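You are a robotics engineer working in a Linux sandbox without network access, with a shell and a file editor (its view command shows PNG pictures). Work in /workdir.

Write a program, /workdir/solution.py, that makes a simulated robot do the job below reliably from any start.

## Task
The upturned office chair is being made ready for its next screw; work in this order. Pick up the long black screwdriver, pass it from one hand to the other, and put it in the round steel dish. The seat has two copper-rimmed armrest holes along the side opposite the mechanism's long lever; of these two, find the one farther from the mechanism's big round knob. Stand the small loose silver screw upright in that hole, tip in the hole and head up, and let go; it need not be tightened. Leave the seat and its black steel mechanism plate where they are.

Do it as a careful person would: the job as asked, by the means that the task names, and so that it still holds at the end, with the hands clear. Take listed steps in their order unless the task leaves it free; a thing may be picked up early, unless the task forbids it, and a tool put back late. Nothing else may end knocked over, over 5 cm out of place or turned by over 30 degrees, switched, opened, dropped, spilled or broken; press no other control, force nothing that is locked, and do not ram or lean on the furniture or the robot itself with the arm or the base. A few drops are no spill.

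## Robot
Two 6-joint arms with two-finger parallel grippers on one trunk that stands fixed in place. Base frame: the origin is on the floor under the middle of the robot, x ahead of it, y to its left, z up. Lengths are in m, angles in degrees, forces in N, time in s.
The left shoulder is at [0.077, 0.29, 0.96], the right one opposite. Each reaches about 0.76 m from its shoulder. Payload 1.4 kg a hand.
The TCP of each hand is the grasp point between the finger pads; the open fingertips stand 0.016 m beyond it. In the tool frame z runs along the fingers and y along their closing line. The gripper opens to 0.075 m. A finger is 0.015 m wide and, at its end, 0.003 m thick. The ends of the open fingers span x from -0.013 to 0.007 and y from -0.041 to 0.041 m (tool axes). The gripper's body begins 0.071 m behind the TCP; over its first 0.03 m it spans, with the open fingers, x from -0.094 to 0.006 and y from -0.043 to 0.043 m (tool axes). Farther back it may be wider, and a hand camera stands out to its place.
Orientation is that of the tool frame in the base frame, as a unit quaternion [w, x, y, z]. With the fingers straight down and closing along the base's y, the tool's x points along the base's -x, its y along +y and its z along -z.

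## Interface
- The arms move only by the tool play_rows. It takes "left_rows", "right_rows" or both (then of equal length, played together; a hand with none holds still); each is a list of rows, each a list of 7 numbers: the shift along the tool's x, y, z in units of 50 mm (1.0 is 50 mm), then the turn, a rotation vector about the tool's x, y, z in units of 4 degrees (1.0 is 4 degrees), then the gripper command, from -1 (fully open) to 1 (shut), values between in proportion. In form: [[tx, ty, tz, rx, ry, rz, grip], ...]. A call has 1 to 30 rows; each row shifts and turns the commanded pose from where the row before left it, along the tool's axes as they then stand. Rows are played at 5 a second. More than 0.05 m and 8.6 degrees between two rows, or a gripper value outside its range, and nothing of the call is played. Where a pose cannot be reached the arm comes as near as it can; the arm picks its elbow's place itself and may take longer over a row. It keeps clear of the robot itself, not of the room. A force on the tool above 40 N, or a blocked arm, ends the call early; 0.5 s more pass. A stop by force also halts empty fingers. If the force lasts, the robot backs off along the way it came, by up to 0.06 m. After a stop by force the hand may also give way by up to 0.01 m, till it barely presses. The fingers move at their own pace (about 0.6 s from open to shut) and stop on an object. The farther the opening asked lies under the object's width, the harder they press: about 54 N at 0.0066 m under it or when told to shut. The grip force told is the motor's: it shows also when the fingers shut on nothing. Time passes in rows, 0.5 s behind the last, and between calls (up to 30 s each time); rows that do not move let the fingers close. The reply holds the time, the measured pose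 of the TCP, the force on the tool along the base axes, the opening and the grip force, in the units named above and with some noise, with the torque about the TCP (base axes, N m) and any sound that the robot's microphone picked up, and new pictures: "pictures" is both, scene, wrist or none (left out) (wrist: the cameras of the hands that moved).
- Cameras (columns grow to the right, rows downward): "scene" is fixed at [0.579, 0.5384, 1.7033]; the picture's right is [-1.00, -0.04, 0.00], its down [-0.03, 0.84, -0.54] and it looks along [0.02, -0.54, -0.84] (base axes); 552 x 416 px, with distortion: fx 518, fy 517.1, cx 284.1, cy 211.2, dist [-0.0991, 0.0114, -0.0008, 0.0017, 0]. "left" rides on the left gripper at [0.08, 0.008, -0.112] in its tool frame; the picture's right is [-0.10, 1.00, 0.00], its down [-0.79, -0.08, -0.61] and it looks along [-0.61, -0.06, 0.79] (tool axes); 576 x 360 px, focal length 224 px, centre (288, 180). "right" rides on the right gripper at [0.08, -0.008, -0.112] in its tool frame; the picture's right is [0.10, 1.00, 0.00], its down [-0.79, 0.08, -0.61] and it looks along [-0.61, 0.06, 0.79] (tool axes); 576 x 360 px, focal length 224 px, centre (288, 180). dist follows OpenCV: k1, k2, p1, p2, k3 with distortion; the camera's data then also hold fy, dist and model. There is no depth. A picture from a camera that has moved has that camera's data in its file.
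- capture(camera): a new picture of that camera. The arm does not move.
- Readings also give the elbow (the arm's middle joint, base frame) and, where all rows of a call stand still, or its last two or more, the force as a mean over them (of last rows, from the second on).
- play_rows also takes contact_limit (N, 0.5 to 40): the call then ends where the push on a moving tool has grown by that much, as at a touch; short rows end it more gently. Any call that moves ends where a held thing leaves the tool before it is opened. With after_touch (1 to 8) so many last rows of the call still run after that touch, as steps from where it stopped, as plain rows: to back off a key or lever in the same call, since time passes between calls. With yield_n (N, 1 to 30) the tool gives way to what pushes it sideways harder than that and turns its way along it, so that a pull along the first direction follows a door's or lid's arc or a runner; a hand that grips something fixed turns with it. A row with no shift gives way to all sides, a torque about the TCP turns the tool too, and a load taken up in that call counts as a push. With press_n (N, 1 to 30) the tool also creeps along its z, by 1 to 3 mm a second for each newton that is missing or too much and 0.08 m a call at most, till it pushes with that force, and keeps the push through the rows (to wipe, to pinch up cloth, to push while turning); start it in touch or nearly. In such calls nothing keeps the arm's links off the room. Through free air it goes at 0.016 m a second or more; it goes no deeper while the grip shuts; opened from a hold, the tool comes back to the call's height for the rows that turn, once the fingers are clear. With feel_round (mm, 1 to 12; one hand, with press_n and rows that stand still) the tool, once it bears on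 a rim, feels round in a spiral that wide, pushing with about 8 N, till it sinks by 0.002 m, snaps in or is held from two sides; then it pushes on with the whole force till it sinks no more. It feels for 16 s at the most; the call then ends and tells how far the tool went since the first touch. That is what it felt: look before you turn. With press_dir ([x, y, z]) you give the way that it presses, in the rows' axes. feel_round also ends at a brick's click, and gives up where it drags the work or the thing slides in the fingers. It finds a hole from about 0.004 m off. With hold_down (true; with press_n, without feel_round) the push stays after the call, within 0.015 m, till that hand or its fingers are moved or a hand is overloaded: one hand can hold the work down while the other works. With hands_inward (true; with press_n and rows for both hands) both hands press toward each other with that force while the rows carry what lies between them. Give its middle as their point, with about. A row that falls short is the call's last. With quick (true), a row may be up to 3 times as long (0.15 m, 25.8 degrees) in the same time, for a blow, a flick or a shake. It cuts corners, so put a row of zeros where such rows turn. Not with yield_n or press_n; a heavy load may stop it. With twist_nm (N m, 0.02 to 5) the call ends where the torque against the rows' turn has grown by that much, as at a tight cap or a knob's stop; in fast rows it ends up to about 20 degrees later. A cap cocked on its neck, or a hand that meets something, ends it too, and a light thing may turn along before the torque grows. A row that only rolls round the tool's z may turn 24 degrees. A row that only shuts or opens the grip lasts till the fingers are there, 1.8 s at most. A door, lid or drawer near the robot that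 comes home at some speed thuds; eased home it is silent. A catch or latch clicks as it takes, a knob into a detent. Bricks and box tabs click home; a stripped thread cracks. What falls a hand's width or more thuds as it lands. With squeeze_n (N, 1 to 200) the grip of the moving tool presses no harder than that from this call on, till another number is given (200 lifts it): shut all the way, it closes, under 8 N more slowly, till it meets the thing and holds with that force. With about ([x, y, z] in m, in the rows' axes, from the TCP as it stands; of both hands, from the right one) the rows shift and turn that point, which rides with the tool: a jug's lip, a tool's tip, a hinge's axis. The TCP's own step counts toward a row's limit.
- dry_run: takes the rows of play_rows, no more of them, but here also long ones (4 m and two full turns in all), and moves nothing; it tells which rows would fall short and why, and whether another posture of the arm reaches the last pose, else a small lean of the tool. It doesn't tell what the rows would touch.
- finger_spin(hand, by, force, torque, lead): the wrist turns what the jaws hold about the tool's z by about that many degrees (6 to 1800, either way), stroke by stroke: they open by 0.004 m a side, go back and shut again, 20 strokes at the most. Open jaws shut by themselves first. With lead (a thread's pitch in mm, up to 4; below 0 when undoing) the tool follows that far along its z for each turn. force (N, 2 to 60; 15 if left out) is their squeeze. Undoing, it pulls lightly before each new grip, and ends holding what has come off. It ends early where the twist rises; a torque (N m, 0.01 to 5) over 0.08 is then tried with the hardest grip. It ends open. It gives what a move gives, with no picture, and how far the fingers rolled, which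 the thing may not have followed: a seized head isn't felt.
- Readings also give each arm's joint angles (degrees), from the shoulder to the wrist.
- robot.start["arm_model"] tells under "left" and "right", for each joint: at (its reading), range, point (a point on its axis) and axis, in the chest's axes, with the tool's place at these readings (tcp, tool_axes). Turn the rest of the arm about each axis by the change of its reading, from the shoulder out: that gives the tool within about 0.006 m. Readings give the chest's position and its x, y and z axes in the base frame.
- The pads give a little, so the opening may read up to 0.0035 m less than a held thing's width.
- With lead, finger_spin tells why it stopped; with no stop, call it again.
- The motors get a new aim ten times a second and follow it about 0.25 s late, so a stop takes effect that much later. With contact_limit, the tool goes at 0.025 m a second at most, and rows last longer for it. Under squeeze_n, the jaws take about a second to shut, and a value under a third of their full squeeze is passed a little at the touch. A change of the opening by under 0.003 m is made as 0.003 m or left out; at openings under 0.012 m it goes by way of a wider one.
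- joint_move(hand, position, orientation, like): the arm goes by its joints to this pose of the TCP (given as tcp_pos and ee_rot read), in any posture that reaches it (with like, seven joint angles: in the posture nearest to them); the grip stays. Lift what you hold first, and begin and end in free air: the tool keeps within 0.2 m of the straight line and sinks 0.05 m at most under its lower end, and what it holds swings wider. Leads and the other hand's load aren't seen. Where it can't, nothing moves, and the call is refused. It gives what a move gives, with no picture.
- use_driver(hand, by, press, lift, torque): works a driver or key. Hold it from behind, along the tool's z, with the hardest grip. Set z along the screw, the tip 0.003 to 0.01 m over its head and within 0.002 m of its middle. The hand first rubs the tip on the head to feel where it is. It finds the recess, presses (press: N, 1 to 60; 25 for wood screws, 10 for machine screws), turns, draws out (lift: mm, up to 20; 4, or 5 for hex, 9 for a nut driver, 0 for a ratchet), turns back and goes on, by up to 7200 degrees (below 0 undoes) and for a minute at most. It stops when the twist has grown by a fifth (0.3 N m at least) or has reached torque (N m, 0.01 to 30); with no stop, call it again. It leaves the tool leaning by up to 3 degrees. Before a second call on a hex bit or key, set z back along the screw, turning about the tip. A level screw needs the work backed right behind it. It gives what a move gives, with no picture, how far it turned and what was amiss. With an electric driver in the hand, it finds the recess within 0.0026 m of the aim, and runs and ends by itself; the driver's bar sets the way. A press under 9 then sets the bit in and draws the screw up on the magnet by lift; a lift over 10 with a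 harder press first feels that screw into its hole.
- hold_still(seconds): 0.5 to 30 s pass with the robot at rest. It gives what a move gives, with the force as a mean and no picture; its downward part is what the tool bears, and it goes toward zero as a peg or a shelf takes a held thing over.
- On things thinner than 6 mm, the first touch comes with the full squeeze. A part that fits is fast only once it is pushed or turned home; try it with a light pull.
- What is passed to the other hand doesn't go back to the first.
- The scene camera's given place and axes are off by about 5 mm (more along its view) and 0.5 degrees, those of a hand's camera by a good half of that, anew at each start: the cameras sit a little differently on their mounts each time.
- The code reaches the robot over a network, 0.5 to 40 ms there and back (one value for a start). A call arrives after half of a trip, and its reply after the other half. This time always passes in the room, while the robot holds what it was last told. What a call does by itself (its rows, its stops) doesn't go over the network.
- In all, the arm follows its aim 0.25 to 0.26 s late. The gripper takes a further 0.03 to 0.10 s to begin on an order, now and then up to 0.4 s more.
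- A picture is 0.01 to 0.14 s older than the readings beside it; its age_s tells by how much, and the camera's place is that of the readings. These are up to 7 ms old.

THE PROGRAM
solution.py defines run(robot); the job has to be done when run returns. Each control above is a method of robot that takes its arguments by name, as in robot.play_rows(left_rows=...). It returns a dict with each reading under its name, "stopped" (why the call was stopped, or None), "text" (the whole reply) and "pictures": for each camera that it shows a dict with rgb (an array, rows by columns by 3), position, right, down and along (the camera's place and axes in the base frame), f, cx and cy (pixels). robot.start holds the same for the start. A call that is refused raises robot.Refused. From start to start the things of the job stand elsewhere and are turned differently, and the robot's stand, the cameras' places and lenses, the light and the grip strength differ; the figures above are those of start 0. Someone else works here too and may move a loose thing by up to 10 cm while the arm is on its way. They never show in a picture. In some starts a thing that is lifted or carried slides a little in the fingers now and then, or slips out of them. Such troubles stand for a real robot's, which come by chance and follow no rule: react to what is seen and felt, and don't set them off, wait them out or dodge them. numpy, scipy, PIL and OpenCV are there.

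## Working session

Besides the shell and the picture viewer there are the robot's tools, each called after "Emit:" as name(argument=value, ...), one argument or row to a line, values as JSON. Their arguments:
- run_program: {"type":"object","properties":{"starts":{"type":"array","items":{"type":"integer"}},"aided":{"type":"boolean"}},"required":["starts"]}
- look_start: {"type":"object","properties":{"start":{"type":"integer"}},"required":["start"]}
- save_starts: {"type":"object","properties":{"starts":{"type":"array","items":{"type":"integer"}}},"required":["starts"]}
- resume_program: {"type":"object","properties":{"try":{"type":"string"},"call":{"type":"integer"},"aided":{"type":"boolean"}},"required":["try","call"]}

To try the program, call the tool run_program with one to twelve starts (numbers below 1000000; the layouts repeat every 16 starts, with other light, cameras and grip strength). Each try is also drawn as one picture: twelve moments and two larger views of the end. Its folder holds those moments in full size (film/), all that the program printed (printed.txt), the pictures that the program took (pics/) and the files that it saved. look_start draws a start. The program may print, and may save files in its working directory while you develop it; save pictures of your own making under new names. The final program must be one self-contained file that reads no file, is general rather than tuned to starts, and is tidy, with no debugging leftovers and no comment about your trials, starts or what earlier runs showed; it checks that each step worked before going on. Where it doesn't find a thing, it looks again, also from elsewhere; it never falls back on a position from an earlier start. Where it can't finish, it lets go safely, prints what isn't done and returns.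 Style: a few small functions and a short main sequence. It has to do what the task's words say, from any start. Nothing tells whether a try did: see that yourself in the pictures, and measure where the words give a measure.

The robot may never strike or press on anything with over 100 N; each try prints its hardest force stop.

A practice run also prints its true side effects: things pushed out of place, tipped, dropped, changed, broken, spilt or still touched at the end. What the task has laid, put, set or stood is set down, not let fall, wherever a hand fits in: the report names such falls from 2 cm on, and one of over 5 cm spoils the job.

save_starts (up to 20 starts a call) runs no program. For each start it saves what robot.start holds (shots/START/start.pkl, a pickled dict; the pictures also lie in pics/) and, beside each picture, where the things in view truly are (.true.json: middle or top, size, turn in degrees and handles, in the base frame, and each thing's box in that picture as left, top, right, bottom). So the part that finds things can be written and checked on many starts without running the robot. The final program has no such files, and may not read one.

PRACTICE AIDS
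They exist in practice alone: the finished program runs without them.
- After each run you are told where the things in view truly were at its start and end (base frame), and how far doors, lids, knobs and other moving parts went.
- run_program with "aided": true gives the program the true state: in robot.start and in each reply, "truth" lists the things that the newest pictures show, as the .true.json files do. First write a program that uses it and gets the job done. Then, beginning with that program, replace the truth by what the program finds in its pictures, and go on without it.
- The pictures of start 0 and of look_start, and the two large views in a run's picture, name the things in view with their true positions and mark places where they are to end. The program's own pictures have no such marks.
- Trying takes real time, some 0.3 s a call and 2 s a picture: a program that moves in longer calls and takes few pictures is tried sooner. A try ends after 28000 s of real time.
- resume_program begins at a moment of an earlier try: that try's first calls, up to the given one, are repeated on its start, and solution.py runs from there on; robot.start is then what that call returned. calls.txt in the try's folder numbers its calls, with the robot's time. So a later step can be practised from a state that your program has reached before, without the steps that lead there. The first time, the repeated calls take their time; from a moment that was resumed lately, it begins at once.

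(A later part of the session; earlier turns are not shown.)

```bash
cd /workdir; ls; wc -l src/*.py; cat src/a_base.py src/b_parts.py src/c_view.py
```

```text
__pycache__
ba.py
ba0.pkl
ba1.pkl
ba2.pkl
ba2.py
ba3.py
ba4.py
bl.py
build.py
clr.py
crop.py
dev.py
devdriver.py
dz.py
ed.py
exp_pecks.py
fits.py
head.py
jt.py
kin.py
lg.py
lm.py
mont.py
pics
pk.py
plans.py
qz.py
rad.py
replay.py
runs
shots
sol.py
solution.py
src
src_bak_024
start0
stiff.py
sv
svlib.py
t1.py
t10.py
t11.py
t12.py
t13.py
t14.py
t15.py
t16.py
t17.py
t18.py
t19.py
t2.py
t3.py
t4.py
t5.py
t6.py
t7.py
t8.py
t9.py
t_chair.py
t_fing.py
t_reg.py
taps.py
tr.py
trouble.py
tt.py
util.py
views.py
viz
   94 src/a_base.py
   74 src/b_parts.py
  168 src/c_view.py
  150 src/d_find.py
  336 src/e_arm.py
  105 src/f_look.py
  141 src/g_driver.py
  165 src/h_screw.py
   72 src/i_main.py
 1305 total
"""Upturned office chair: screwdriver into the dish by way of both hands, screw into its armrest hole.

The arms' readings are some degrees off, so every hand picture is matched against the marks on
the seat (copper rims, staples, plate screws) and the arm's calibration is updated from it.
Lengths are in metres and angles in radians; drawings of parts are given in millimetres.
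"""
from collections import namedtuple

import cv2
import numpy as np
from numpy.linalg import inv, norm
from scipy import ndimage
from scipy.spatial.transform import Rotation

MM, DEG = 0.001, np.pi / 180
X, Y, UP = np.eye(3)


class Failed(Exception):
    """A step could not be done."""


# ---------------------------------------------------------------- geometry

def rot(vector):
    """Rotation matrices of rotation vectors."""
    matrices = Rotation.from_rotvec(np.reshape(vector, (-1, 3))).as_matrix()
    return matrices.reshape(np.shape(vector) + (3,))


def rotvec(matrix):
    vectors = Rotation.from_matrix(np.reshape(matrix[..., :3, :3], (-1, 3, 3))).as_rotvec()
    return vectors.reshape(matrix.shape[:-2] + (3,))


def frame(axes, origin):
    """4 x 4 poses. Like most helpers here, it takes stacks as well."""
    pose = np.zeros(np.broadcast_shapes(np.shape(axes)[:-2], np.shape(origin)[:-1]) + (4, 4))
    pose[..., :3, :3], pose[..., :3, 3], pose[..., 3, 3] = axes, origin, 1
    return pose


def shift(vector):
    return frame(np.eye(3), vector)


def turn(vector):
    return frame(rot(vector), np.zeros(3))


def origin(pose):
    return pose[..., :3, 3]


def carry(pose, points):
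    """Points given in a pose's axes, in the outer axes."""
    points = np.asarray(points)
    moved = points @ np.swapaxes(pose[..., :3, :3], -1, -2)
    return moved + (origin(pose) if points.ndim == 1 else origin(pose)[..., None, :])


def unit(v):
    return v / norm(v, axis=-1, keepdims=True)


def along(axis, amounts):
    return np.multiply.outer(amounts, axis)


def level(angle):
    """Level unit vectors at these headings."""
    return along(X, np.cos(angle)) + along(Y, np.sin(angle))


def heading_of(v):
    return np.arctan2(v[..., 1], v[..., 0])


def hand_pose(place, heading, tilt):
    """Fingers leaning from straight down toward the heading, closing line level, camera below."""
    return shift(place) @ turn(along(UP, heading)) @ turn(along(Y, np.pi - tilt))


def ring(radius, z=0.0, n=16):
    return radius * level(np.arange(n) * 2 * np.pi / n) + UP * z


def grid(*axes):
    return np.stack(np.meshgrid(*axes, indexing="ij"), -1).reshape(-1, len(axes))


def span(half, step):
    return np.arange(-round(half / step), round(half / step) + 1) * step


# ---------------------------------------------------------------- the parts

SEAT_Z = 0.82  # height of the seat's upturned underside on the bench

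# The chair's own frame: origin in the middle of the seat's underside, x toward the lever.
HOLES = MM * np.array([[-193.3, 98, 0], [-193.9, -29.4, -0.6], [186.5, 96, 0], [187, -32.4, -1]])
RIMS = [  # outline of the copper round each hole
    [[13.6, 2.5], [8.4, 5.7], [-3, 9.3], [-7.4, 3.8], [-8.5, 0], [-8.1, -4.5], [-5.1, -6.8],
     [1.1, -8.3], [7.4, -4.7], [12.4, -0.5]],
    [[10.6, 0.6], [6.8, 5], [2.8, 8.4], [-0.4, 9.7], [-7.2, 5.2], [-8.4, -5.6], [-2.2, -7.9],
     [7.5, -5.7], [10.3, -1.6]],
    ring(11, n=8)[:, :2], ring(8, n=8)[:, :2]]
PLATE_SCREWS = MM * np.array([[-82, 115.8, 11.3], [-82.3, -94.2, 11.3], [68, 115.8, 5.5], [67.7, -94.5, 6]])
STAPLES = MM * np.array([  # both ends
    [-204.4, 95.4, -206, 85], [-220.9, 54.2, -212.5, 47.8], [-219.4, -39.5, -212.6, -47.1],
    [-218.5, -117.2, -212.5, -126], [-222.5, 146.2, -213.7, 140.6], [-206.6, 205.2, -210.6, 195.6],
    [-136.1, 238.8, -146.9, 237.2], [-102.5, 249.2, -107.3, 240], [-28, 251.1, -37.8, 246.3],
    [6.9, 251, -4.1, 249.8], [45.4, 246.4, 35.4, 246]])
LEVER = MM * np.array([250, -10, 32])
KNOB = MM * np.array([-10, -68, 95])


def chair_marks():
    """Outlines of the small bright things that are fixed to the seat."""
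    marks = [hole + MM * np.c_[rim, np.zeros(len(rim))] for hole, rim in zip(HOLES, RIMS)]
    marks += [head + MM * np.r_[ring(6.3, -2), ring(4, 2.5)] for head in PLATE_SCREWS]
    for x0, y0, x1, y1 in STAPLES:
        ends = np.array([[x0, y0, 0], [x1, y1, 0]])
        marks.append(np.concatenate([ends + p for p in MM * np.r_[ring(0.6, 0, 4), [UP * 0.6]]]))
    return marks


class Chair:
    def __init__(self, x, y, yaw):
        self.pose = frame(rot(UP * yaw), [x, y, SEAT_Z])
        self.marks = [carry(self.pose, mark) for mark in chair_marks()]

    def target_hole(self):
        """Of the holes opposite the lever, the one farther from the knob."""
        opposite = [hole for hole in HOLES if hole @ LEVER < 0]
        return carry(self.pose, max(opposite, key=lambda hole: norm(hole - KNOB)))


def outline(*groups):
    """Sample points on the outline of a turned part. Each group is a list of circles (place along
    the axis, radius) and the outward directions wanted there (degrees from the axis)."""
    return np.array([[s * MM, r * MM, way * DEG] for circles, ways in groups for s, r in circles for way in ways])


BENCH_Z = 0.75
SIDES = (-90, 90)
DRIVER_LENGTH, HANDLE_RADIUS = 0.186, 0.015
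HANDLE = outline(([(8, 14), (25, 15), (45, 15), (62, 14.3), (70, 12.8), (77, 11.2), (85, 9.7), (97, 11)], SIDES),
                 ([(1, 9)], (180,)), ([(3, 12)], (-135, 135)), ([(102, 9.5)], (-55, 55)),
                 ([(55, 15)], (-40, 40)), ([(20, 15)], (-140, 140)))
SHAFT = outline(([(s, 2.6) for s in range(112, 180, 9)], SIDES))
SCREW_LENGTH, FLANGE_AT, FLANGE_WIDTH = 0.021, 0.0166, 0.0132
SHANK = outline(([(1.5, 3), (4, 3), (7, 3)], SIDES), ([(0.3, 2.7)], (180, -145, 145)))
HEAD = outline(([(16.6, 6.6)], SIDES), ([(19.8, 4.2)], (-45, 45, 0)), ([(16, 6.6)], (-130, 130)))
SCREW = np.r_[SHANK, HEAD]
DISH_RADIUS, DISH_HEIGHT = 0.075, 0.043
DISH_RIM = outline(([(43, 74.5)], range(0, 360, 10)))

# A thing to be carried: balls that cover it (place along its axis, radius), the width of its grip,
# and the opening to reach round it with.
Part = namedtuple("Part", "name balls width opening")
DRIVER = Part("screwdriver", MM * np.array([[15, 15], [45, 15], [75, 13], [100, 10], [130, 4], [158, 4], [183, 4]]),
              0.032, 0.048)
LOOSE_SCREW = Part("screw", np.zeros((0, 2)), 0.0115, 0.032)

FINGER = MM * np.array([[2, 0, 15], [-3, 0, 15], [-12, 0, 8], [-22, 0, -20], [10, 0, -20], [6, 0, 8],
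                        [3, 1.3, 16.5], [3, 3, 15], [8, 6.5, -20]])  # its end, the pad at y = 0


# ---------------------------------------------------------------- pictures

def camera_pose(picture):
    axes = np.array([picture[key] for key in ("right", "down", "along")]).T
    return frame(rot(rotvec(axes)), picture["position"])


class View:
    """A picture with its camera. The pose can be corrected by a twist about a pivot."""

    def __init__(self, picture, pivot, camera=None):
        self.rgb = picture["rgb"].astype(np.float32)
        self.gray = np.log(cv2.GaussianBlur(self.rgb.mean(2), (0, 0), 0.6) + 20)
        self.focal = np.array([picture["f"], picture.get("fy", picture["f"])])
        self.centre = np.array([picture["cx"], picture["cy"]]) - 0.5
        self.dist = picture.get("dist")
        self.camera, self.pivot = camera_pose(picture) if camera is None else camera, pivot
        self.hidden = np.zeros(self.gray.shape, np.uint8)
        self.correct(np.zeros(6))

    def correct(self, twist):
        pose = frame(rot(twist[:3]), self.pivot + twist[3:]) @ shift(-self.pivot) @ self.camera
        self.twist, self.axes, self.pos = twist, pose[:3, :3], origin(pose)

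    def project(self, points):
        local = (points - self.pos) @ self.axes
        xy = local[..., :2] / np.maximum(local[..., 2:], 1e-3)
        if self.dist is not None:
            k1, k2, p1, p2, k3 = self.dist
            x, y = xy[..., 0], xy[..., 1]
            r2 = np.minimum(x * x + y * y, 1.5)
            k = 1 + r2 * (k1 + r2 * (k2 + r2 * k3))
            xy = np.stack([x * k + 2 * p1 * x * y + p2 * (r2 + 2 * x * x),
                           y * k + 2 * p2 * x * y + p1 * (r2 + 2 * y * y)], -1)
        return xy * self.focal + self.centre

    def at_height(self, pixels, z):
        """Where the rays through these pixels come down to a height (far off, if they rise)."""
        rays = np.c_[(pixels - self.centre) / self.focal, np.ones(len(pixels))]
        for _ in range(0 if self.dist is None else 6):
            rays[:, :2] += (pixels - self.project(self.pos + rays @ self.axes.T)) / self.focal
        rays = rays @ self.axes.T
        return self.pos + rays * (z - self.pos[2]) / np.minimum(rays[:, 2:], -1e-3)

    def sample(self, image, points, outside=np.nan):
        """The image's values at these points of the room."""
        uv = self.project(points)
        where = [uv[..., 1], uv[..., 0]]
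        values = ndimage.map_coordinates(image, where, order=1, cval=outside)
        return np.where(ndimage.map_coordinates(self.hidden, where, order=0), outside, values)

    def hide(self, parts):
        """Mark what these convex parts cover as not to be used."""
        for part in parts:
            pixels = np.clip(self.project(part), -3000, 3000)
            cv2.fillConvexPoly(self.hidden, cv2.convexHull(np.int32(pixels.round())), 1)

    def sees(self, points):
        return np.isfinite(self.sample(self.gray, points))

    def pixel_jacobian(self, points):
        """How the points' pixels change with the twist."""
        twist, before, columns = self.twist, self.project(points), []
        for step in np.eye(6) * 1e-5:
            self.correct(twist + step)
            columns.append((self.project(points) - before) / 1e-5)
        self.correct(twist)
        return np.stack(columns, -1)


def silhouette(outlines, corner, size, blur=0.8):
    """Soft mask of the convex hulls of some pixel outlines, in a window."""
    fine = np.zeros((size[1] * 4, size[0] * 4), np.uint8)
    for outline in outlines:
        hull = cv2.convexHull(np.int32(((outline - corner + 0.5) * 8 - 0.5).round()))
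        finer = np.zeros((size[1] * 8, size[0] * 8), np.uint8)
        cv2.fillConvexPoly(finer, hull, 255)
        fine = np.maximum(fine, cv2.resize(finer, fine.shape[::-1], interpolation=cv2.INTER_AREA))
    mask = cv2.resize(fine.astype(np.float32) / 255, tuple(size), interpolation=cv2.INTER_AREA)
    return cv2.GaussianBlur(mask, (0, 0), blur)


def match(view, parts, reach, least=0.55, tone=1, crop=None):
    """Where a bright (tone 1) or dark (-1) shape of convex parts, cropped to some points, shows
    within `reach` pixels of where it is expected: (correlation, shift in pixels), best first."""
    image = tone * view.gray
    outlines = [view.project(part) for part in parts]
    pixels = np.concatenate(outlines) if crop is None else view.project(crop)
    corner = np.floor(pixels.min(0)).astype(int) - 4
    size = np.ceil(pixels.max(0)).astype(int) + 5 - corner
    low = np.maximum(corner - int(reach) - 1, 0)
    high = np.minimum(corner + size + int(reach) + 1, image.shape[::-1])
    if size.max() > 150 or (high - low < size + 2).any():
        return []
    shape = silhouette(outlines, corner, size)
    band = cv2.dilate(np.uint8(shape > 0.3 * shape.max()), np.ones((3, 3)), iterations=3)
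    window = np.s_[low[1]:high[1], low[0]:high[0]]
    patch, weight = image[window] - image[window].mean(), band.astype(np.float32)
    shape = (shape - shape[band > 0].mean()) * weight
    total, squares, product, hidden = (
        cv2.matchTemplate(a, b, cv2.TM_CCORR) for a, b in
        [(patch, weight), (patch ** 2, weight), (patch, shape), (np.float32(view.hidden[window]), weight)])
    spread = np.maximum(squares - total ** 2 / band.sum(), 0) + band.sum() * 0.03 ** 2
    score = np.where(hidden > 0.1 * band.sum(), 0, product / np.sqrt(spread * (shape ** 2).sum()))
    peaks = (score == ndimage.maximum_filter(score, 5)) & (score > least)
    found = []
    for y, x in np.argwhere(peaks[1:-1, 1:-1]) + 1:
        fraction = [vertex(*score[y, x - 1:x + 2]), vertex(*score[y - 1:y + 2, x])]
        found.append((score[y, x], low + [x, y] + fraction - corner))
    return sorted(found, key=lambda peak: -peak[0])[:5]


def vertex(before, peak, after):
    """Offset of the top of the parabola through three samples."""
    return 0.5 * (before - after) / min(before - 2 * peak + after, -1e-9)


def register(view, chair, covariance):
    """Correct the view's pose, uncertain by this covariance, by the chair's marks.
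    Returns the twist's new covariance and the number of marks that agree."""
    middles = np.array([mark.mean(0) for mark in chair.marks])
    expected, slopes = view.project(middles), view.pixel_jacobian(middles)
    candidates = []
    for i, mark in enumerate(chair.marks):
        sight = unit(middles[i] - view.pos)
        reach = min(3.5 * np.sqrt(np.trace(slopes[i] @ covariance @ slopes[i].T)) + 3, 70)
        flat = np.ptp(mark[:, 2]) < MM
        if sight @ view.axes[:, 2] > 0.5 and sight[2] < -0.06 * flat:
            candidates += [(i, score, shift, 0.5 if flat else 0.9) for score, shift in match(view, [mark], reach)]
    trials = [agreeing(seed, candidates, slopes, covariance) for seed in candidates]
    merit, chosen = max(trials, key=lambda trial: trial[0], default=(0, []))
    if len(chosen) < 2 or merit < 6:
        return covariance, 0
    index = [c[0] for c in chosen]
    seen = expected[index] + [c[2] for c in chosen]
    weights = np.repeat([1 / c[3] for c in chosen], 2)
    prior, prior_information = view.twist, inv(covariance)
    for _ in range(4):
        error = (seen - view.project(middles[index])).ravel() * weights
        slope = view.pixel_jacobian(middles[index]).reshape(-1, 6) * weights[:, None]
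        information = prior_information + slope.T @ slope
        pull = slope.T @ error + prior_information @ (prior - view.twist)
        view.correct(view.twist + np.linalg.solve(information, pull))
    view.chosen = (index, seen, merit)  # DEV
    return inv(information), len(chosen)


def agreeing(seed, candidates, slopes, covariance):
    """Grow a set of mark sightings that one pose explains, from a seed: (log likelihood, set)."""
    twist, merit, chosen, rest = np.zeros(6), 0.0, [], [seed]
    while rest:
        slope = slopes[[c[0] for c in rest]]
        noise = np.array([(c[3] ** 2 + (0.04 * norm(c[2])) ** 2) for c in rest])
        spread = slope @ covariance @ slope.transpose(0, 2, 1) + noise[:, None, None] * np.eye(2)
        miss = np.array([c[2] for c in rest]) - slope @ twist
        distance = np.einsum("ni,nij,nj->n", miss, inv(spread), miss)
        gain = 12 * np.array([c[1] for c in rest]) - 3 - 0.5 * (distance + np.log(np.linalg.det(spread)))
        k = int(np.argmax(np.where(distance < 14, gain, -np.inf)))
        if distance[k] >= 14 or (chosen and gain[k] < -1):
            break
        kalman = covariance @ slope[k].T @ inv(spread[k])
        twist, covariance = twist + kalman @ miss[k], covariance - kalman @ slope[k] @ covariance
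        merit += gain[k]
        chosen.append(rest[k])
        rest = [c for c in candidates if all(c[0] != other[0] for other in chosen)]
    return merit, chosen
```

```bash
cd /workdir; cat src/d_find.py
```

```text
# ---------------------------------------------------------------- finding things

SCENE_COVARIANCE = np.diag([0.01] * 3 + [0.008] * 3) ** 2


def find_chair(picture):
    """Search the scene picture for the pattern of holes and plate screws round a dark mechanism.
    Returns the chair and the twist that makes the scene camera agree with it."""
    view = View(picture, np.array([0.75, -0.2, SEAT_Z]))
    opened = cv2.morphologyEx(view.gray, cv2.MORPH_OPEN, np.ones((13, 13)))
    dark = opened < np.percentile(view.gray, 90) - 0.5
    spots = cv2.GaussianBlur(np.minimum(view.gray - opened, 0.9) * dark, (0, 0), 1.6)
    step, xs, ys = 0.003, np.arange(0.15, 1.4, 0.003), np.arange(-0.9, 0.6, 0.003)
    plane = grid(xs, ys, [SEAT_Z]).reshape(len(xs), len(ys), 3)
    holes, heads = (np.minimum(view.sample(spots, plane + UP * z, 0), 0.4) for z in (0, 0.008))
    plain = np.minimum(view.sample(spots + 0.3 * ~dark, plane, 0.3), 0.3)
    around = (HOLES[:, None] + ring(0.022, n=4)).reshape(-1, 3)
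    guesses, edge = [], 85
    for yaw in np.radians(np.arange(0, 360, 1.5)):
        score = 0
        for layer, points, weight in (holes, HOLES, 1.5), (heads, PLATE_SCREWS, 1), (plain, around, -0.5):
            for i, j, _ in np.int32((points @ rot(UP * yaw).T / step).round()) + edge:
                score = score + weight * layer[i:i + len(xs) - 2 * edge, j:j + len(ys) - 2 * edge]
        i, j = np.unravel_index(score.argmax(), score.shape)
        guesses.append((score[i, j], xs[i + edge], ys[j + edge], yaw))
    best = (4, None, None)
    for _, x, y, yaw in sorted(guesses, reverse=True)[:8]:
        for _ in range(2):
            chair = Chair(x, y, yaw)
            view = View(picture, origin(chair.pose))
            count = register(view, chair, SCENE_COVARIANCE)[1]
            yaw -= view.twist[2]
        best = max(best, (count, chair, view.twist), key=lambda guess: guess[0])
    return best[1:]


def axis_frame(start, axis):
    """The pose of a turned part: x along its axis, y level, z down."""
    side = unit(np.cross(axis, UP + 1e-6 * X))
    return frame(np.stack([axis, side, np.cross(axis, side)], -1), start)


def direction(heading, slope):
    return level(heading) * np.cos(slope)[..., None] + along(UP, np.sin(slope))


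def contrast(view, poses, samples, pixels=1.2):
    """How much brighter a turned part is just inside its outline than just outside, from -1 to 1,
    for each guess of its pose and each sample. It is 0 where the view does not show it."""
    s, radius, way = samples.T[..., None]
    axis = poses[:, None, :3, 0]
    middle = origin(poses)[:, None] + s * axis
    sight = middle - view.pos
    side = unit(np.cross(axis, sight))
    normal = np.cross(unit(sight), side) * np.cos(way) + side * np.sin(way)
    edge = middle + radius * unit(normal - (normal * axis).sum(-1, keepdims=True) * axis)
    step = normal * norm(sight, axis=-1, keepdims=True) * pixels / view.focal[0]
    rise = view.sample(view.gray, edge - step) - view.sample(view.gray, edge + step)
    return np.nan_to_num(np.tanh(rise / 0.18))


def large_enough(view, poses, size, pixels):
    """1 where a thing of this size covers so many pixels; less where it is smaller."""
    return np.minimum(size * view.focal[0] / norm(origin(poses) - view.pos, axis=-1) / pixels, 1)


def driver_fit(view, poses):
    shaft = contrast(view, poses, SHAFT, 1.5).reshape(len(poses), -1, 2).mean(-1)
    fit = 0.4 * np.abs(shaft).mean(-1) - 0.6 * contrast(view, poses, HANDLE, 1.5).mean(-1)
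    return fit * large_enough(view, poses, 2 * HANDLE_RADIUS, 16)


def screw_fit(view, poses):
    return contrast(view, poses, SCREW).mean(-1) * large_enough(view, poses, FLANGE_WIDTH, 10)


def shape_fit(view, poses):
    """The screw's fit whether it is brighter or darker than what is behind it."""
    return np.abs(contrast(view, poses, SCREW)).mean(-1)


def head_fit(view, poses):
    return contrast(view, poses, HEAD).mean(-1)


def dish_fit(view, poses):
    return np.abs(contrast(view, poses, DISH_RIM)).mean(-1)


def search(merit, guesses, spread, keep=160):
    """The best of many guesses, improved by random trials round the best ones; and its merit."""
    random, scores = np.random.default_rng(0), merit(guesses)
    for scale in 0.75 ** np.arange(9):
        best = np.argsort(-scores)[:max(int(keep * scale ** 1.5), 6)]
        trials = np.repeat(guesses[best], 10, 0)
        trials = trials + random.normal(size=trials.shape) * spread * scale
        guesses, scores = np.r_[guesses[best], trials], np.r_[scores[best], merit(trials)]
    return guesses[scores.argmax()], scores.max()


def refit(fit, views, pose, about, spread):
    """Adjust a pose to the views by a twist (spread in mm and degrees) in the frame `about`.
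    Returns the new pose and its mean fit."""
    spread = np.array(spread) * np.repeat([MM, DEG], 3)

    def moved(g):
        return about @ frame(rot((g * spread)[..., 3:]), (g * spread)[..., :3]) @ inv(about) @ pose

    def merit(g):
        return sum(fit(view, moved(g)) for view in views) - 0.012 * (g ** 2).sum(1)

    guesses = np.random.default_rng(0).normal(size=(1500, 6)) * np.linspace(0, 2, 1500)[:, None]
    best = moved(search(merit, guesses, 0.4, 60)[0])
    return best, np.mean([fit(view, best[None])[0] for view in views])


def glints(views, z, inside):
    """Places at this height, within a region, where a view shows something small and bright."""
    found = []
    for view in views:
        gray = cv2.GaussianBlur(view.gray, (0, 0), 0.7)
        raised = gray - cv2.morphologyEx(gray, cv2.MORPH_OPEN, np.ones((15, 15)))
        peaks = (raised > 0.15) & (gray == ndimage.maximum_filter(gray, 3)) & (view.hidden == 0)
        places = view.at_height(np.argwhere(peaks)[np.argsort(-raised[peaks])][:, ::-1], z)
        found.append(places[inside(places)][:400])
    return np.concatenate(found)


def find_lying(fit, views, places, slope, station):
    """The best pose of a thing that lies with this station of its axis near one of the places,
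    and the sum of its fits."""
    def poses(g):
        return axis_frame(g[..., :3], direction(g[..., 3], np.array(slope))) @ shift(-station * X)

    if not len(places):
        return None, 0
    headings = np.arange(0, 360, 6) * DEG
    guesses = np.c_[np.repeat(places, len(headings), 0), np.tile(headings, len(places))]
    best, merit = search(lambda g: sum(fit(view, poses(g)) for view in views), guesses, [0.004, 0.004, 0, 3 * DEG])
    return poses(best), merit


def find_standing(fit, views, places):
    """The best pose of a thing that stands near one of the places, and the sum of its fits."""
    if not len(places):
        return None, 0
    best, merit = search(lambda g: sum(fit(view, axis_frame(g, UP)) for view in views), places, [0.003, 0.003, 0])
    return axis_frame(best, UP), merit
```

```bash
cd /workdir; cat src/e_arm.py src/f_look.py
```

```text
# ---------------------------------------------------------------- the room

def box_distance(gaps):
    """Signed distance from a box, given the gaps along its axes."""
    return norm(np.maximum(gaps, 0), axis=-1) + np.minimum(gaps.max(-1), 0)


class Room:
    """What the arms have to keep clear of: the seat, its star of legs, and boxes in the chair's frame."""

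    def __init__(self, robot):
        self.robot, picture = robot, robot.start["pictures"]["scene"]
        for _ in range(3):
            self.chair, self.twist = find_chair(picture)
            if self.chair:
                break
            picture = robot.capture(camera="scene")["pictures"]["scene"]
        else:
            raise Failed("the chair is not to be seen")
        self.boxes = {"bench": ([-0.23, -2, -1], [2, 2, -0.07]),
                      "mechanism": ([-0.088, -0.11, 0], [0.08, 0.13, 0.03]),
                      "column": ([-0.04, -0.1, 0], [0.02, 0.05, 0.33])}
        self.add("robot", grid([-0.1, 0.16], [-0.38, 0.38], [0, 0.96]))

    def look(self):
        """A new picture from the scene camera."""
        view = View(self.robot.capture(camera="scene")["pictures"]["scene"], origin(self.chair.pose))
        view.correct(self.twist)
        return view

    def beyond_seat(self, places):
        """How far places are outside the seat's rounded outline, seen from above."""
        return box_distance(np.abs(carry(inv(self.chair.pose), places)[..., :2]) - [0.15, 0.178]) - 0.08

    def on_seat(self, places):
        """Which places are over the seat's near half and not over the mechanism."""
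        local = carry(inv(self.chair.pose), places)[..., :2]
        free = (np.abs(local - [-0.004, 0.01]) > [0.07, 0.115]).any(-1)
        return free & (local[..., 0] < 0.07) & (self.beyond_seat(places) < 0)

    def beside_seat(self, places):
        """Which places are over the bench, near the seat."""
        local = carry(inv(self.chair.pose), places)[..., :2]
        return (self.beyond_seat(places) > 0) & (np.abs(local) < [0.25, 0.6]).all(-1)

    def add(self, name, points, margin=0.0):
        local = carry(inv(self.chair.pose), points)
        self.boxes[name] = local.min(0) - margin, local.max(0) + margin

    def distance(self, points, without=()):
        local = carry(inv(self.chair.pose), points)
        radius = norm(local[..., :2] - [-0.01, 0.019], axis=-1)
        gaps = [np.stack([radius - 0.378, 0.305 + 0.2 * radius - local[..., 2]], -1),
                np.stack([self.beyond_seat(points), local[..., 2] - MM], -1)]
        gaps += [np.maximum(low - local, local - high)
                 for name, (low, high) in self.boxes.items() if name not in without]
        return np.min([box_distance(gap) for gap in gaps], 0)


# ---------------------------------------------------------------- the arms

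JOINTS = [0, 1, 3, 4, 5, 6]  # the third of the seven readings belongs to no joint
SHOULDER = np.eye(6)[1]
OPEN = 0.075
HAND_BALLS = MM * np.array([  # x, y, z, radius in the tool's axes
    [-44, 0, -166, 42], [-44, 0, -130, 48], [-66, 18, -88, 32], [-66, -18, -88, 32], [-20, 18, -80, 30],
    [-20, -18, -80, 30], [40, 0, -112, 12], [80, 0, -112, 17]])
FINGER_BALL = MM * np.array([-10, 4, -35, 20])
FOREARM = np.array([[0, 0], [0.06, 0.23], [0.37, 0.15], [0.69, 0.08], [1, 0]])  # along and above its joints' line
PLAY = 0.14 * DEG  # half the first joint's backlash; gravity takes up that of the others
FRICTION = DEG * np.array([0.32, 1.0, 0.4, 0.35, 0.25, 0.15])  # how far each joint trails its aim
# Spread of the calibration: six joint offsets, a shift of the stand, a twist of the tool.
CALIBRATION_SPREAD = np.r_[DEG * np.array([0.8, 0.8, 1, 2, 2, 3.5]), MM * np.array([10, 10, 3]),
                           [0.5 * DEG] * 3, [1.5 * MM] * 3]


def damped(slope, error, damping):
    """The damped least-squares step that takes an error away."""
    wide = np.swapaxes(slope, -1, -2)
    return np.linalg.solve(wide @ slope + damping * np.eye(6), wide @ error[..., None])[..., 0]


class Linkage:
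    """The arm's kinematics as its motors read them."""

    def __init__(self, model, chest):
        self.rest = np.radians(model["at"])[JOINTS]
        self.low, self.high = np.radians(model["range"])[JOINTS].T
        self.low[2] = 18 * DEG  # the elbow stays on this side of straight
        self.points = np.array(model["point"])[JOINTS] + chest
        self.axes = unit(np.array(model["axis"])[JOINTS])
        self.tool = frame(rot(rotvec(np.array(model["tool_axes"]).T)), np.add(model["tcp"], chest))

    def forward(self, q):
        """The tool's pose, the joints' points and the Jacobian (turn, shift)."""
        links = shift(self.points) @ turn(self.axes * (q - self.rest)[..., None]) @ shift(-self.points)
        pose, points, axes = np.eye(4), [], []
        for i in range(6):
            pose = pose @ links[..., i, :, :]
            points.append(carry(pose, self.points[i]))
            axes.append(pose[..., :3, :3] @ self.axes[i])
        pose, points, axes = pose @ self.tool, np.stack(points, -2), np.stack(axes, -2)
        screws = np.concatenate([axes, np.cross(axes, origin(pose)[..., None, :] - points)], -1)
        return pose, points, np.swapaxes(screws, -1, -2)

    def inverse(self, goal, q=None, straightest=None):
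        """Joint angles for the poses, and whether they get there."""
        if q is None:
            q = DEG * np.array([0, 45, 70, 20, 90, 0]) + along(
                np.eye(6)[0], heading_of(origin(goal) - self.points[0]))
        weights = np.array([0.2, 0.2, 0.2, 1, 1, 1])
        low = np.where(np.arange(6) == 2, straightest or self.low, self.low)
        for _ in range(25):
            pose, _, jacobian = self.forward(q)
            error = weights * np.concatenate([rotvec(goal @ inv(pose)), origin(goal) - origin(pose)], -1)
            if np.abs(error).max() < 1e-6:
                break
            slope = weights[:, None] * jacobian
            step = damped(slope, error, 2e-5)
            pinned = (q <= low) & (step < 0) | (q >= self.high) & (step > 0)
            step = damped(slope * ~pinned[..., None, :], error, 2e-5)
            q = np.clip(q + step / np.maximum(1, np.abs(step).max(-1, keepdims=True) / 0.4), low, self.high)
        return q, norm(error, axis=-1) < 0.5 * MM


class Arm:
    """Moves one hand in the room's true coordinates, and keeps its calibration."""

    def __init__(self, robot, side, room):
        self.robot, self.side, self.room, self.other = robot, side, room, None
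        self.outward = 1 if side == "left" else -1
        self.linkage = Linkage(robot.start["arm_model"][side], robot.start["chest position"])
        self.state, self.covariance = np.zeros(15), np.diag(CALIBRATION_SPREAD ** 2)
        self.swivel = np.radians(robot.start[side + "_joint angles"][0])
        self.read(robot.start)
        self.command, self.aim_q, self.seen_q, self.trail = self.reading, self.q, self.q, np.zeros(6)
        self.mount = inv(self.reading) @ camera_pose(robot.start["pictures"][side])
        self.opening, self.part, self.held = OPEN, None, None

    def read(self, reply):
        w, x, y, z = reply[self.side + "_ee_rot"]
        self.reading = frame(Rotation.from_quat([x, y, z, w]).as_matrix(), reply[self.side + "_tcp_pos"])
        self.motors = np.radians(reply[self.side + "_joint angles"])[JOINTS]
        self.q = self.linkage.inverse(self.reading, self.motors, 2 * DEG)[0]
        self.swivel = self.motors[0] = self.q[0] = np.clip(self.swivel, self.q[0] - PLAY, self.q[0] + PLAY)
        self.width = reply[self.side + "_grip_width"]
        return reply

    def slack(self):
        return frame(rot(self.state[9:12]), self.state[12:])

    def pose(self, q=None):
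        """Where the tool truly is, now or at these readings."""
        pose = self.linkage.forward((self.q if q is None else q) + self.state[:6])[0]
        return shift(self.state[6:9]) @ pose @ self.slack()

    def solve(self, goal, near=None):
        """The readings at which the tool truly has these poses, and whether it gets there."""
        goal = shift(-self.state[6:9]) @ goal @ inv(self.slack())
        q, reached = self.linkage.inverse(goal, None if near is None else near + self.state[:6])
        return q - self.state[:6], reached

    def picture(self):
        return self.play([self.aim_q], pictures="wrist")["pictures"][self.side]

    def look(self, picture=None):
        """A picture from the hand, matched with the chair; this improves the calibration."""
        if picture is None:
            picture = self.picture()
        kept = np.r_[np.ones(9), np.full(6, 0.98 * np.exp(-norm(self.q - self.seen_q) / 0.8))]
        self.state, self.seen_q = kept * self.state, self.q
        self.covariance = np.outer(kept, kept) * self.covariance + np.diag((1 - kept ** 2) * CALIBRATION_SPREAD ** 2)
        pose = self.pose()
        slope = np.hstack([self.linkage.forward(self.q + self.state[:6])[2], np.eye(6)[:, 3:],
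                           np.kron(np.eye(2), pose[:3, :3])])
        view = View(picture, origin(pose), pose @ self.mount)
        view.hide(self.fingers())
        before = slope @ self.covariance @ slope.T
        after, view.marks_seen = register(view, self.room.chair, before)
        gain = self.covariance @ slope.T @ inv(before)
        self.state = self.state + gain @ view.twist
        self.covariance = self.covariance - gain @ (before - after) @ gain.T
        view.after = after  # DEV
        getattr(self.robot, 'views', []).append(view); view.side = self.side; view.hand = self.pose()  # DEV
        return view

    def fingers(self):
        """Rough outlines of the two fingers, in the room."""
        outline = MM * np.array([[-8, 0, 17], [7, 0, 17], [11, 0, -20], [11, 0, -70], [-45, 0, -70], [-30, 0, -20]])
        thickness = 0.004 + 0.25 * (0.017 - outline[:, 2])
        return [carry(self.pose(), np.r_[outline + side * Y * (self.width / 2 - MM),
                                         outline + side * along(Y, self.width / 2 + thickness)])
                for side in (-1, 1)]

    def balls(self, q):
        """The hand, its load, the forearm and the wrist's motor as balls: centres and radii."""
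        finger = FINGER_BALL + [0, self.width / 2, 0, 0]
        hand = np.r_[HAND_BALLS, [finger, finger * [1, -1, 1, 1]]]
        if self.part:
            hand = np.r_[hand, np.c_[carry(self.held, along(X, self.part.balls[:, 0])), self.part.balls[:, 1]]]
        _, joints, jacobian = self.linkage.forward(q + self.state[:6])
        elbow, wrist, yaw = np.moveaxis(joints + self.state[6:9], -2, 0)[2:5, ..., None, :]
        forearm = elbow + FOREARM @ np.concatenate(
            [wrist - elbow, np.cross(wrist - elbow, jacobian[..., None, :3, 2])], -2)
        centres = carry(self.pose(q), hand[:, :3])
        motor = 1.75 * yaw - 0.75 * centres[..., :1, :]
        return np.concatenate([centres, forearm, motor], -2), np.r_[hand[:, 3], [0.04] * 6]

    def clearance(self, q, without=(), other_q=None):
        """Least distance of all but the fingertips from the room and from the other arm."""
        centres, radii = self.balls(q)
        others, other_radii = self.other.balls(self.other.q if other_q is None else other_q)
        apart = norm(centres[..., None, :] - others[..., None, :, :], axis=-1) - other_radii
        return (np.minimum(self.room.distance(centres, without), apart.min(-1)) - radii).min(-1)

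    def row(self, q):
        """The row to these joint angles, rounded as the robot rounds it, so that no error adds up."""
        step = inv(self.command) @ self.linkage.forward(q)[0]
        millimetres, degrees = np.round(origin(step) / MM, 1), np.round(rotvec(step) / DEG, 2)
        self.command = self.command @ frame(rot(degrees * DEG), millimetres * MM)
        self.swivel = np.clip(self.swivel, q[0] - 2 * FRICTION[0], q[0] + 2 * FRICTION[0])
        return np.r_[millimetres / 50, degrees / 4, 1 - 2 * self.opening / OPEN].tolist()

    def play(self, path, **options):
        """Command these joint angles, one set a row."""
        offset = self.aim_q - self.motors - self.trail
        for first in range(0, len(path), 30):
            rows = [self.row(q) for q in path[first:first + 30]]
            reply = self.read(self.robot.play_rows(**{self.side + "_rows": rows}, **options))
            if reply["stopped"] or "out of reach" in reply["text"]:
                note("SHORT", reply["stopped"], [v for k, v in reply.items() if "reach" in k])  # DEV
                self.command, self.aim_q, self.trail = self.reading, self.q, np.zeros(6)
                break
        else:
            self.aim_q, self.trail = path[-1], np.clip(path[-1] - self.motors - offset, -FRICTION, FRICTION)
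        if self.part and self.width < 0.002:
            name, self.part = self.part.name, None
            raise Failed(f"the {name} slipped out of the {self.side} hand")
        return reply

    def sweep(self, corners, pace=1.0, **options):
        """Go through joint-space corners, starting and ending gently."""
        fine = np.concatenate([np.linspace(a, b, 40) for a, b in zip([self.aim_q, *corners], corners)])
        poses = self.linkage.forward(fine)[0]
        steps = inv(poses[:-1]) @ poses[1:]
        effort = np.maximum(norm(origin(steps), axis=-1) / 0.025, norm(rotvec(steps), axis=-1) / (5.2 * DEG))
        done = np.r_[0, np.cumsum(effort + 1e-9)]
        ease = 0.5 - 0.5 * np.cos(np.linspace(0, np.pi, int(done[-1] / pace) + 3)[1:])
        path = np.stack([np.interp(ease * done[-1], done, joint) for joint in fine.T], -1)
        return self.play([*path, path[-1]], **options)

    def detour(self, end, random):
        """Joint angles to go by, so that the way to the end is short and clear. A load is kept low."""
        spread = np.linspace(0, 0.45, 400)[:, None] * random.normal(size=(400, 6))
        vias = self.q + random.uniform(0.1, 0.9, (400, 1)) * (end - self.q) + spread
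        vias = np.clip(vias, self.linkage.low + 0.05, self.linkage.high - 0.05)
        paths = np.concatenate([np.linspace(self.q, vias, 14), np.linspace(vias, end, 14)])
        tips = carry(self.pose(paths), [[0, side * self.width / 2, 0.012] for side in (-1, 1)])
        room = np.minimum(self.clearance(paths), self.room.distance(tips).min(-1) - 0.015)
        steps = norm(np.diff(paths, axis=0), axis=-1)
        high = np.maximum(tips[1:, :, 0, 2] - tips[[0, -1], 0, 0, 2].max(), 0) * bool(self.part)
        cost = (steps * (1 + (np.maximum(0.03 - room[1:], 0) / 0.008) ** 2 + (high / 0.02) ** 2)).sum(0)
        if room[2:-2, cost.argmin()].min() < 0.004: note(self.side, "TIGHT", room[:, cost.argmin()] / MM)  # DEV
        return vias[cost.argmin()]

    def travel(self, goal):
        """Go to a pose through free air. Each joint's aim leads it by its friction."""
        end, reached = self.solve(goal)
        random = np.random.default_rng(0)
        for _ in range(3 * reached):
            legs = np.array([self.q, self.detour(end, random), end])[[[0, 1], [1, 2]]]
            self.sweep(list((legs + FRICTION * np.tanh(np.diff(legs, axis=1) / (0.5 * DEG))).reshape(4, 6)))
            if norm(origin(self.pose() - goal)) < 0.035:
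                return
            self.relax()
        raise Failed(f"the {self.side} hand cannot reach where it has to go")

    def advance(self, step, **options):
        """Turn the joints by so much, allowing for their friction; idle joints are relaxed."""
        aim = self.aim_q + step + FRICTION * np.tanh(step / (0.06 * DEG)) - self.trail
        return self.sweep([np.clip(aim, self.linkage.low, self.linkage.high)], **options)

    def move(self, goal, **options):
        """Go straight to a pose nearby."""
        return self.advance(self.solve(goal, self.q)[0] - self.q, **options)

    def slopes(self, point):
        """How the tool turns and a point of it shifts with each joint."""
        pose, _, jacobian = self.linkage.forward(self.q + self.state[:6])
        return jacobian[:3], jacobian[3:] + np.cross(jacobian[:3].T, pose[:3, :3] @ point).T

    def fine_step(self, point, offset):
        """The joint step that shifts a point of the tool a little without the shoulder, which sticks most."""
        turns, shifts = self.slopes(point)
        return damped(np.r_[0.01 * turns, shifts] * (1 - SHOULDER), np.r_[0, 0, 0, offset], 2e-5)

    def settle(self, goal, within, tries=8, point=np.zeros(3), rested=False):
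        """Creep up on a pose till a point of the tool is within so many millimetres of its place.
        Rested, it has to stay there with the joints relaxed."""
        for _ in range(tries):
            miss = carry(goal, point) - carry(self.pose(), point)
            step = self.fine_step(point, miss)
            if norm(miss) > 0.012 or norm(rotvec(goal @ inv(self.pose(self.q + step)))) > 3 * DEG:
                self.move(goal)
            elif (np.abs(miss) > MM * np.array(within)).any():
                self.advance(0.8 * step)
            elif rested and (np.abs(self.trail) > FRICTION / 2).any():
                self.advance(np.zeros(6))
            else:
                return

    def nod(self, rise, point=np.zeros(3), pace=1.0):
        """Raise or lower a point of the tool by the shoulder alone, so that it takes a known way."""
        self.advance(SHOULDER * rise / (self.slopes(point)[1][2] @ SHOULDER), pace=pace)

    def relax(self):
        """Stop pushing on whatever the hand touches."""
        self.sweep([self.q])
        self.trail = np.zeros(6)

    def grip(self, opening, **options):
        self.opening = opening
        return self.play([self.aim_q] * 4, **options)

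    def ease(self, poses, without=(), other_q=None):
        """How comfortable these poses are: 0 with room to spare, below -1 out of the question."""
        q, reached = self.solve(poses)
        slack = np.minimum(q - self.linkage.low, self.linkage.high - q)
        cramped = np.maximum(1 - slack / (DEG * np.array([8, 8, 42, 10, 20, 10])), 0).max(-1)
        near = np.maximum(1 - self.clearance(q, without, other_q) / 0.03, 0)
        return np.where(reached, -(cramped / 0.52) ** 2 - (near / 0.87) ** 4, -100)

    def bearing(self, place):
        return heading_of(place - self.linkage.points[0])


# ---------------------------------------------------------------- looking with the hands

def note(*words):  # DEV
    print(*words)  # DEV
# DEV
# DEV
def check(*words):  # DEV
    return ''  # DEV
# DEV
# DEV
def rest_pose(arm, outward=25 * DEG):
    return hand_pose([0.42, arm.outward * 0.44, 0.93], arm.outward * outward, 70 * DEG)


def align_camera(arm):
    """Find how the camera sits on the hand, from the open fingertips against the wall."""
    fingers = [(FINGER + Y * OPEN / 2) * [1, side, 1] for side in (-1, 1)]
    for outward in DEG * np.array([25, 5, 50]):
        arm.travel(rest_pose(arm, outward))
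        view = View(arm.picture(), np.zeros(3), arm.mount)
        for reach in 18, 4:
            found = [match(view, [finger], reach, 0.85, -1, finger[finger[:, 2] > 0]) for finger in fingers]
            if not all(found):
                break
            slope = view.pixel_jacobian(np.array([finger[0] for finger in fingers]))[..., 3:]
            step = np.linalg.lstsq(slope.reshape(4, 3), np.ravel([f[0][1] for f in found]), rcond=None)[0]
            view.correct(view.twist + np.r_[0, 0, 0, step])
        else:
            arm.mount = shift(view.twist[3:]) @ arm.mount
            note(arm.side, "mount", view.twist[3:] / MM, [round(float(f[0][0]), 2) for f in found])  # DEV
            return
    raise Failed(f"the {arm.side} camera does not see its own fingertips")


def watch(arm, place, heading, distance=0.25, steep=42 * DEG):
    """Look at a place, as nearly as can be from this heading, distance and steepness."""
    options = grid(span(60 * DEG, 10 * DEG), span(20 * DEG, 5 * DEG), 0.08 + span(0.12, 0.02))
    sight = along([-0.26, 0, 0.966], distance + options[:, 2]) + origin(arm.mount)
    poses = hand_pose(place, heading + options[:, 0], 75 * DEG - steep + options[:, 1]) @ shift(-sight)
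    low = np.maximum(0.05 - arm.room.distance(carry(poses, UP * 0.016)), 0)
    tight = np.maximum(0.13 - norm(origin(poses - arm.other.pose()), axis=-1), 0)
    cost = (np.c_[options, low + tight] ** 2 / np.array([50 * DEG, 20 * DEG, 0.08, 0.015]) ** 2).sum(1)
    ease = arm.ease(poses)
    if ease.max() > -50:
        arm.travel(poses[np.argmin(cost - 8 * ease)])
    return arm.look()


def survey(arms, place):
    """Views of a place from both hands and from the scene camera."""
    return [watch(arm, place, arm.bearing(place) - arm.outward * 15 * DEG) for arm in arms] + [arms[0].room.look()]


def rest(*arms):
    for arm in arms:
        arm.travel(rest_pose(arm))


# ---------------------------------------------------------------- gripping

def backed(pose, distance):
    """The pose drawn back along the fingers."""
    return pose @ shift(along(UP, -distance))


def sunk(poses, opening, floor):
    """How far the fingertips reach below a floor."""
    finger = FINGER + Y * opening / 2
    return np.maximum(floor - carry(poses, np.r_[finger, finger * [1, -1, 1]])[..., 2].min(-1), 0)


def off_floor(poses, opening, floor):
    """The poses drawn back till the fingertips are just on a floor."""
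    return backed(poses, sunk(poses, opening, floor) / np.maximum(-poses[..., 2, 2], 0.1))


def take_hold(arm, part, pose):
    """Note where in the hand a turned part is. The fingers have brought it into their middle plane."""
    held = inv(arm.pose()) @ pose
    axis = unit(held[:3, 0] * [1, 0, 1])
    arm.part, arm.held = part, frame(np.c_[axis, Y, np.cross(axis, Y)], origin(held) * [1, 0, 1])


def close_on(arm, part, pose, goal, floor):
    """Shut the fingers on a part and lift it. Where they can't get deep enough while open,
    they rest lightly on the floor as they shut, and so sink in."""
    if sunk(goal, arm.opening, floor + MM):
        arm.nod(goal[2, 3] - arm.pose()[2, 3] - 0.005, pace=0.3)
    arm.grip(0, squeeze_n=10)
    arm.grip(0, squeeze_n=200)
    note("gripped", arm.width, "off", origin(inv(goal) @ arm.pose()) / MM, "elbow %.0f" % (arm.q[2] / DEG))  # DEV
    if not 0.75 < arm.width / part.width < 1.2:
        raise Failed(f"the {arm.side} hand missed the {part.name}")
    take_hold(arm, part, pose)
    arm.relax()
    arm.move(shift(UP * 0.04) @ arm.pose())


def let_go(arm, spare=0.02):
    """Open the fingers a little and draw them away."""
    arm.part = None
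    arm.relax()
    arm.grip(min(arm.width + spare, OPEN))
    arm.move(shift(UP * 0.02) @ backed(arm.pose(), 0.04))
```

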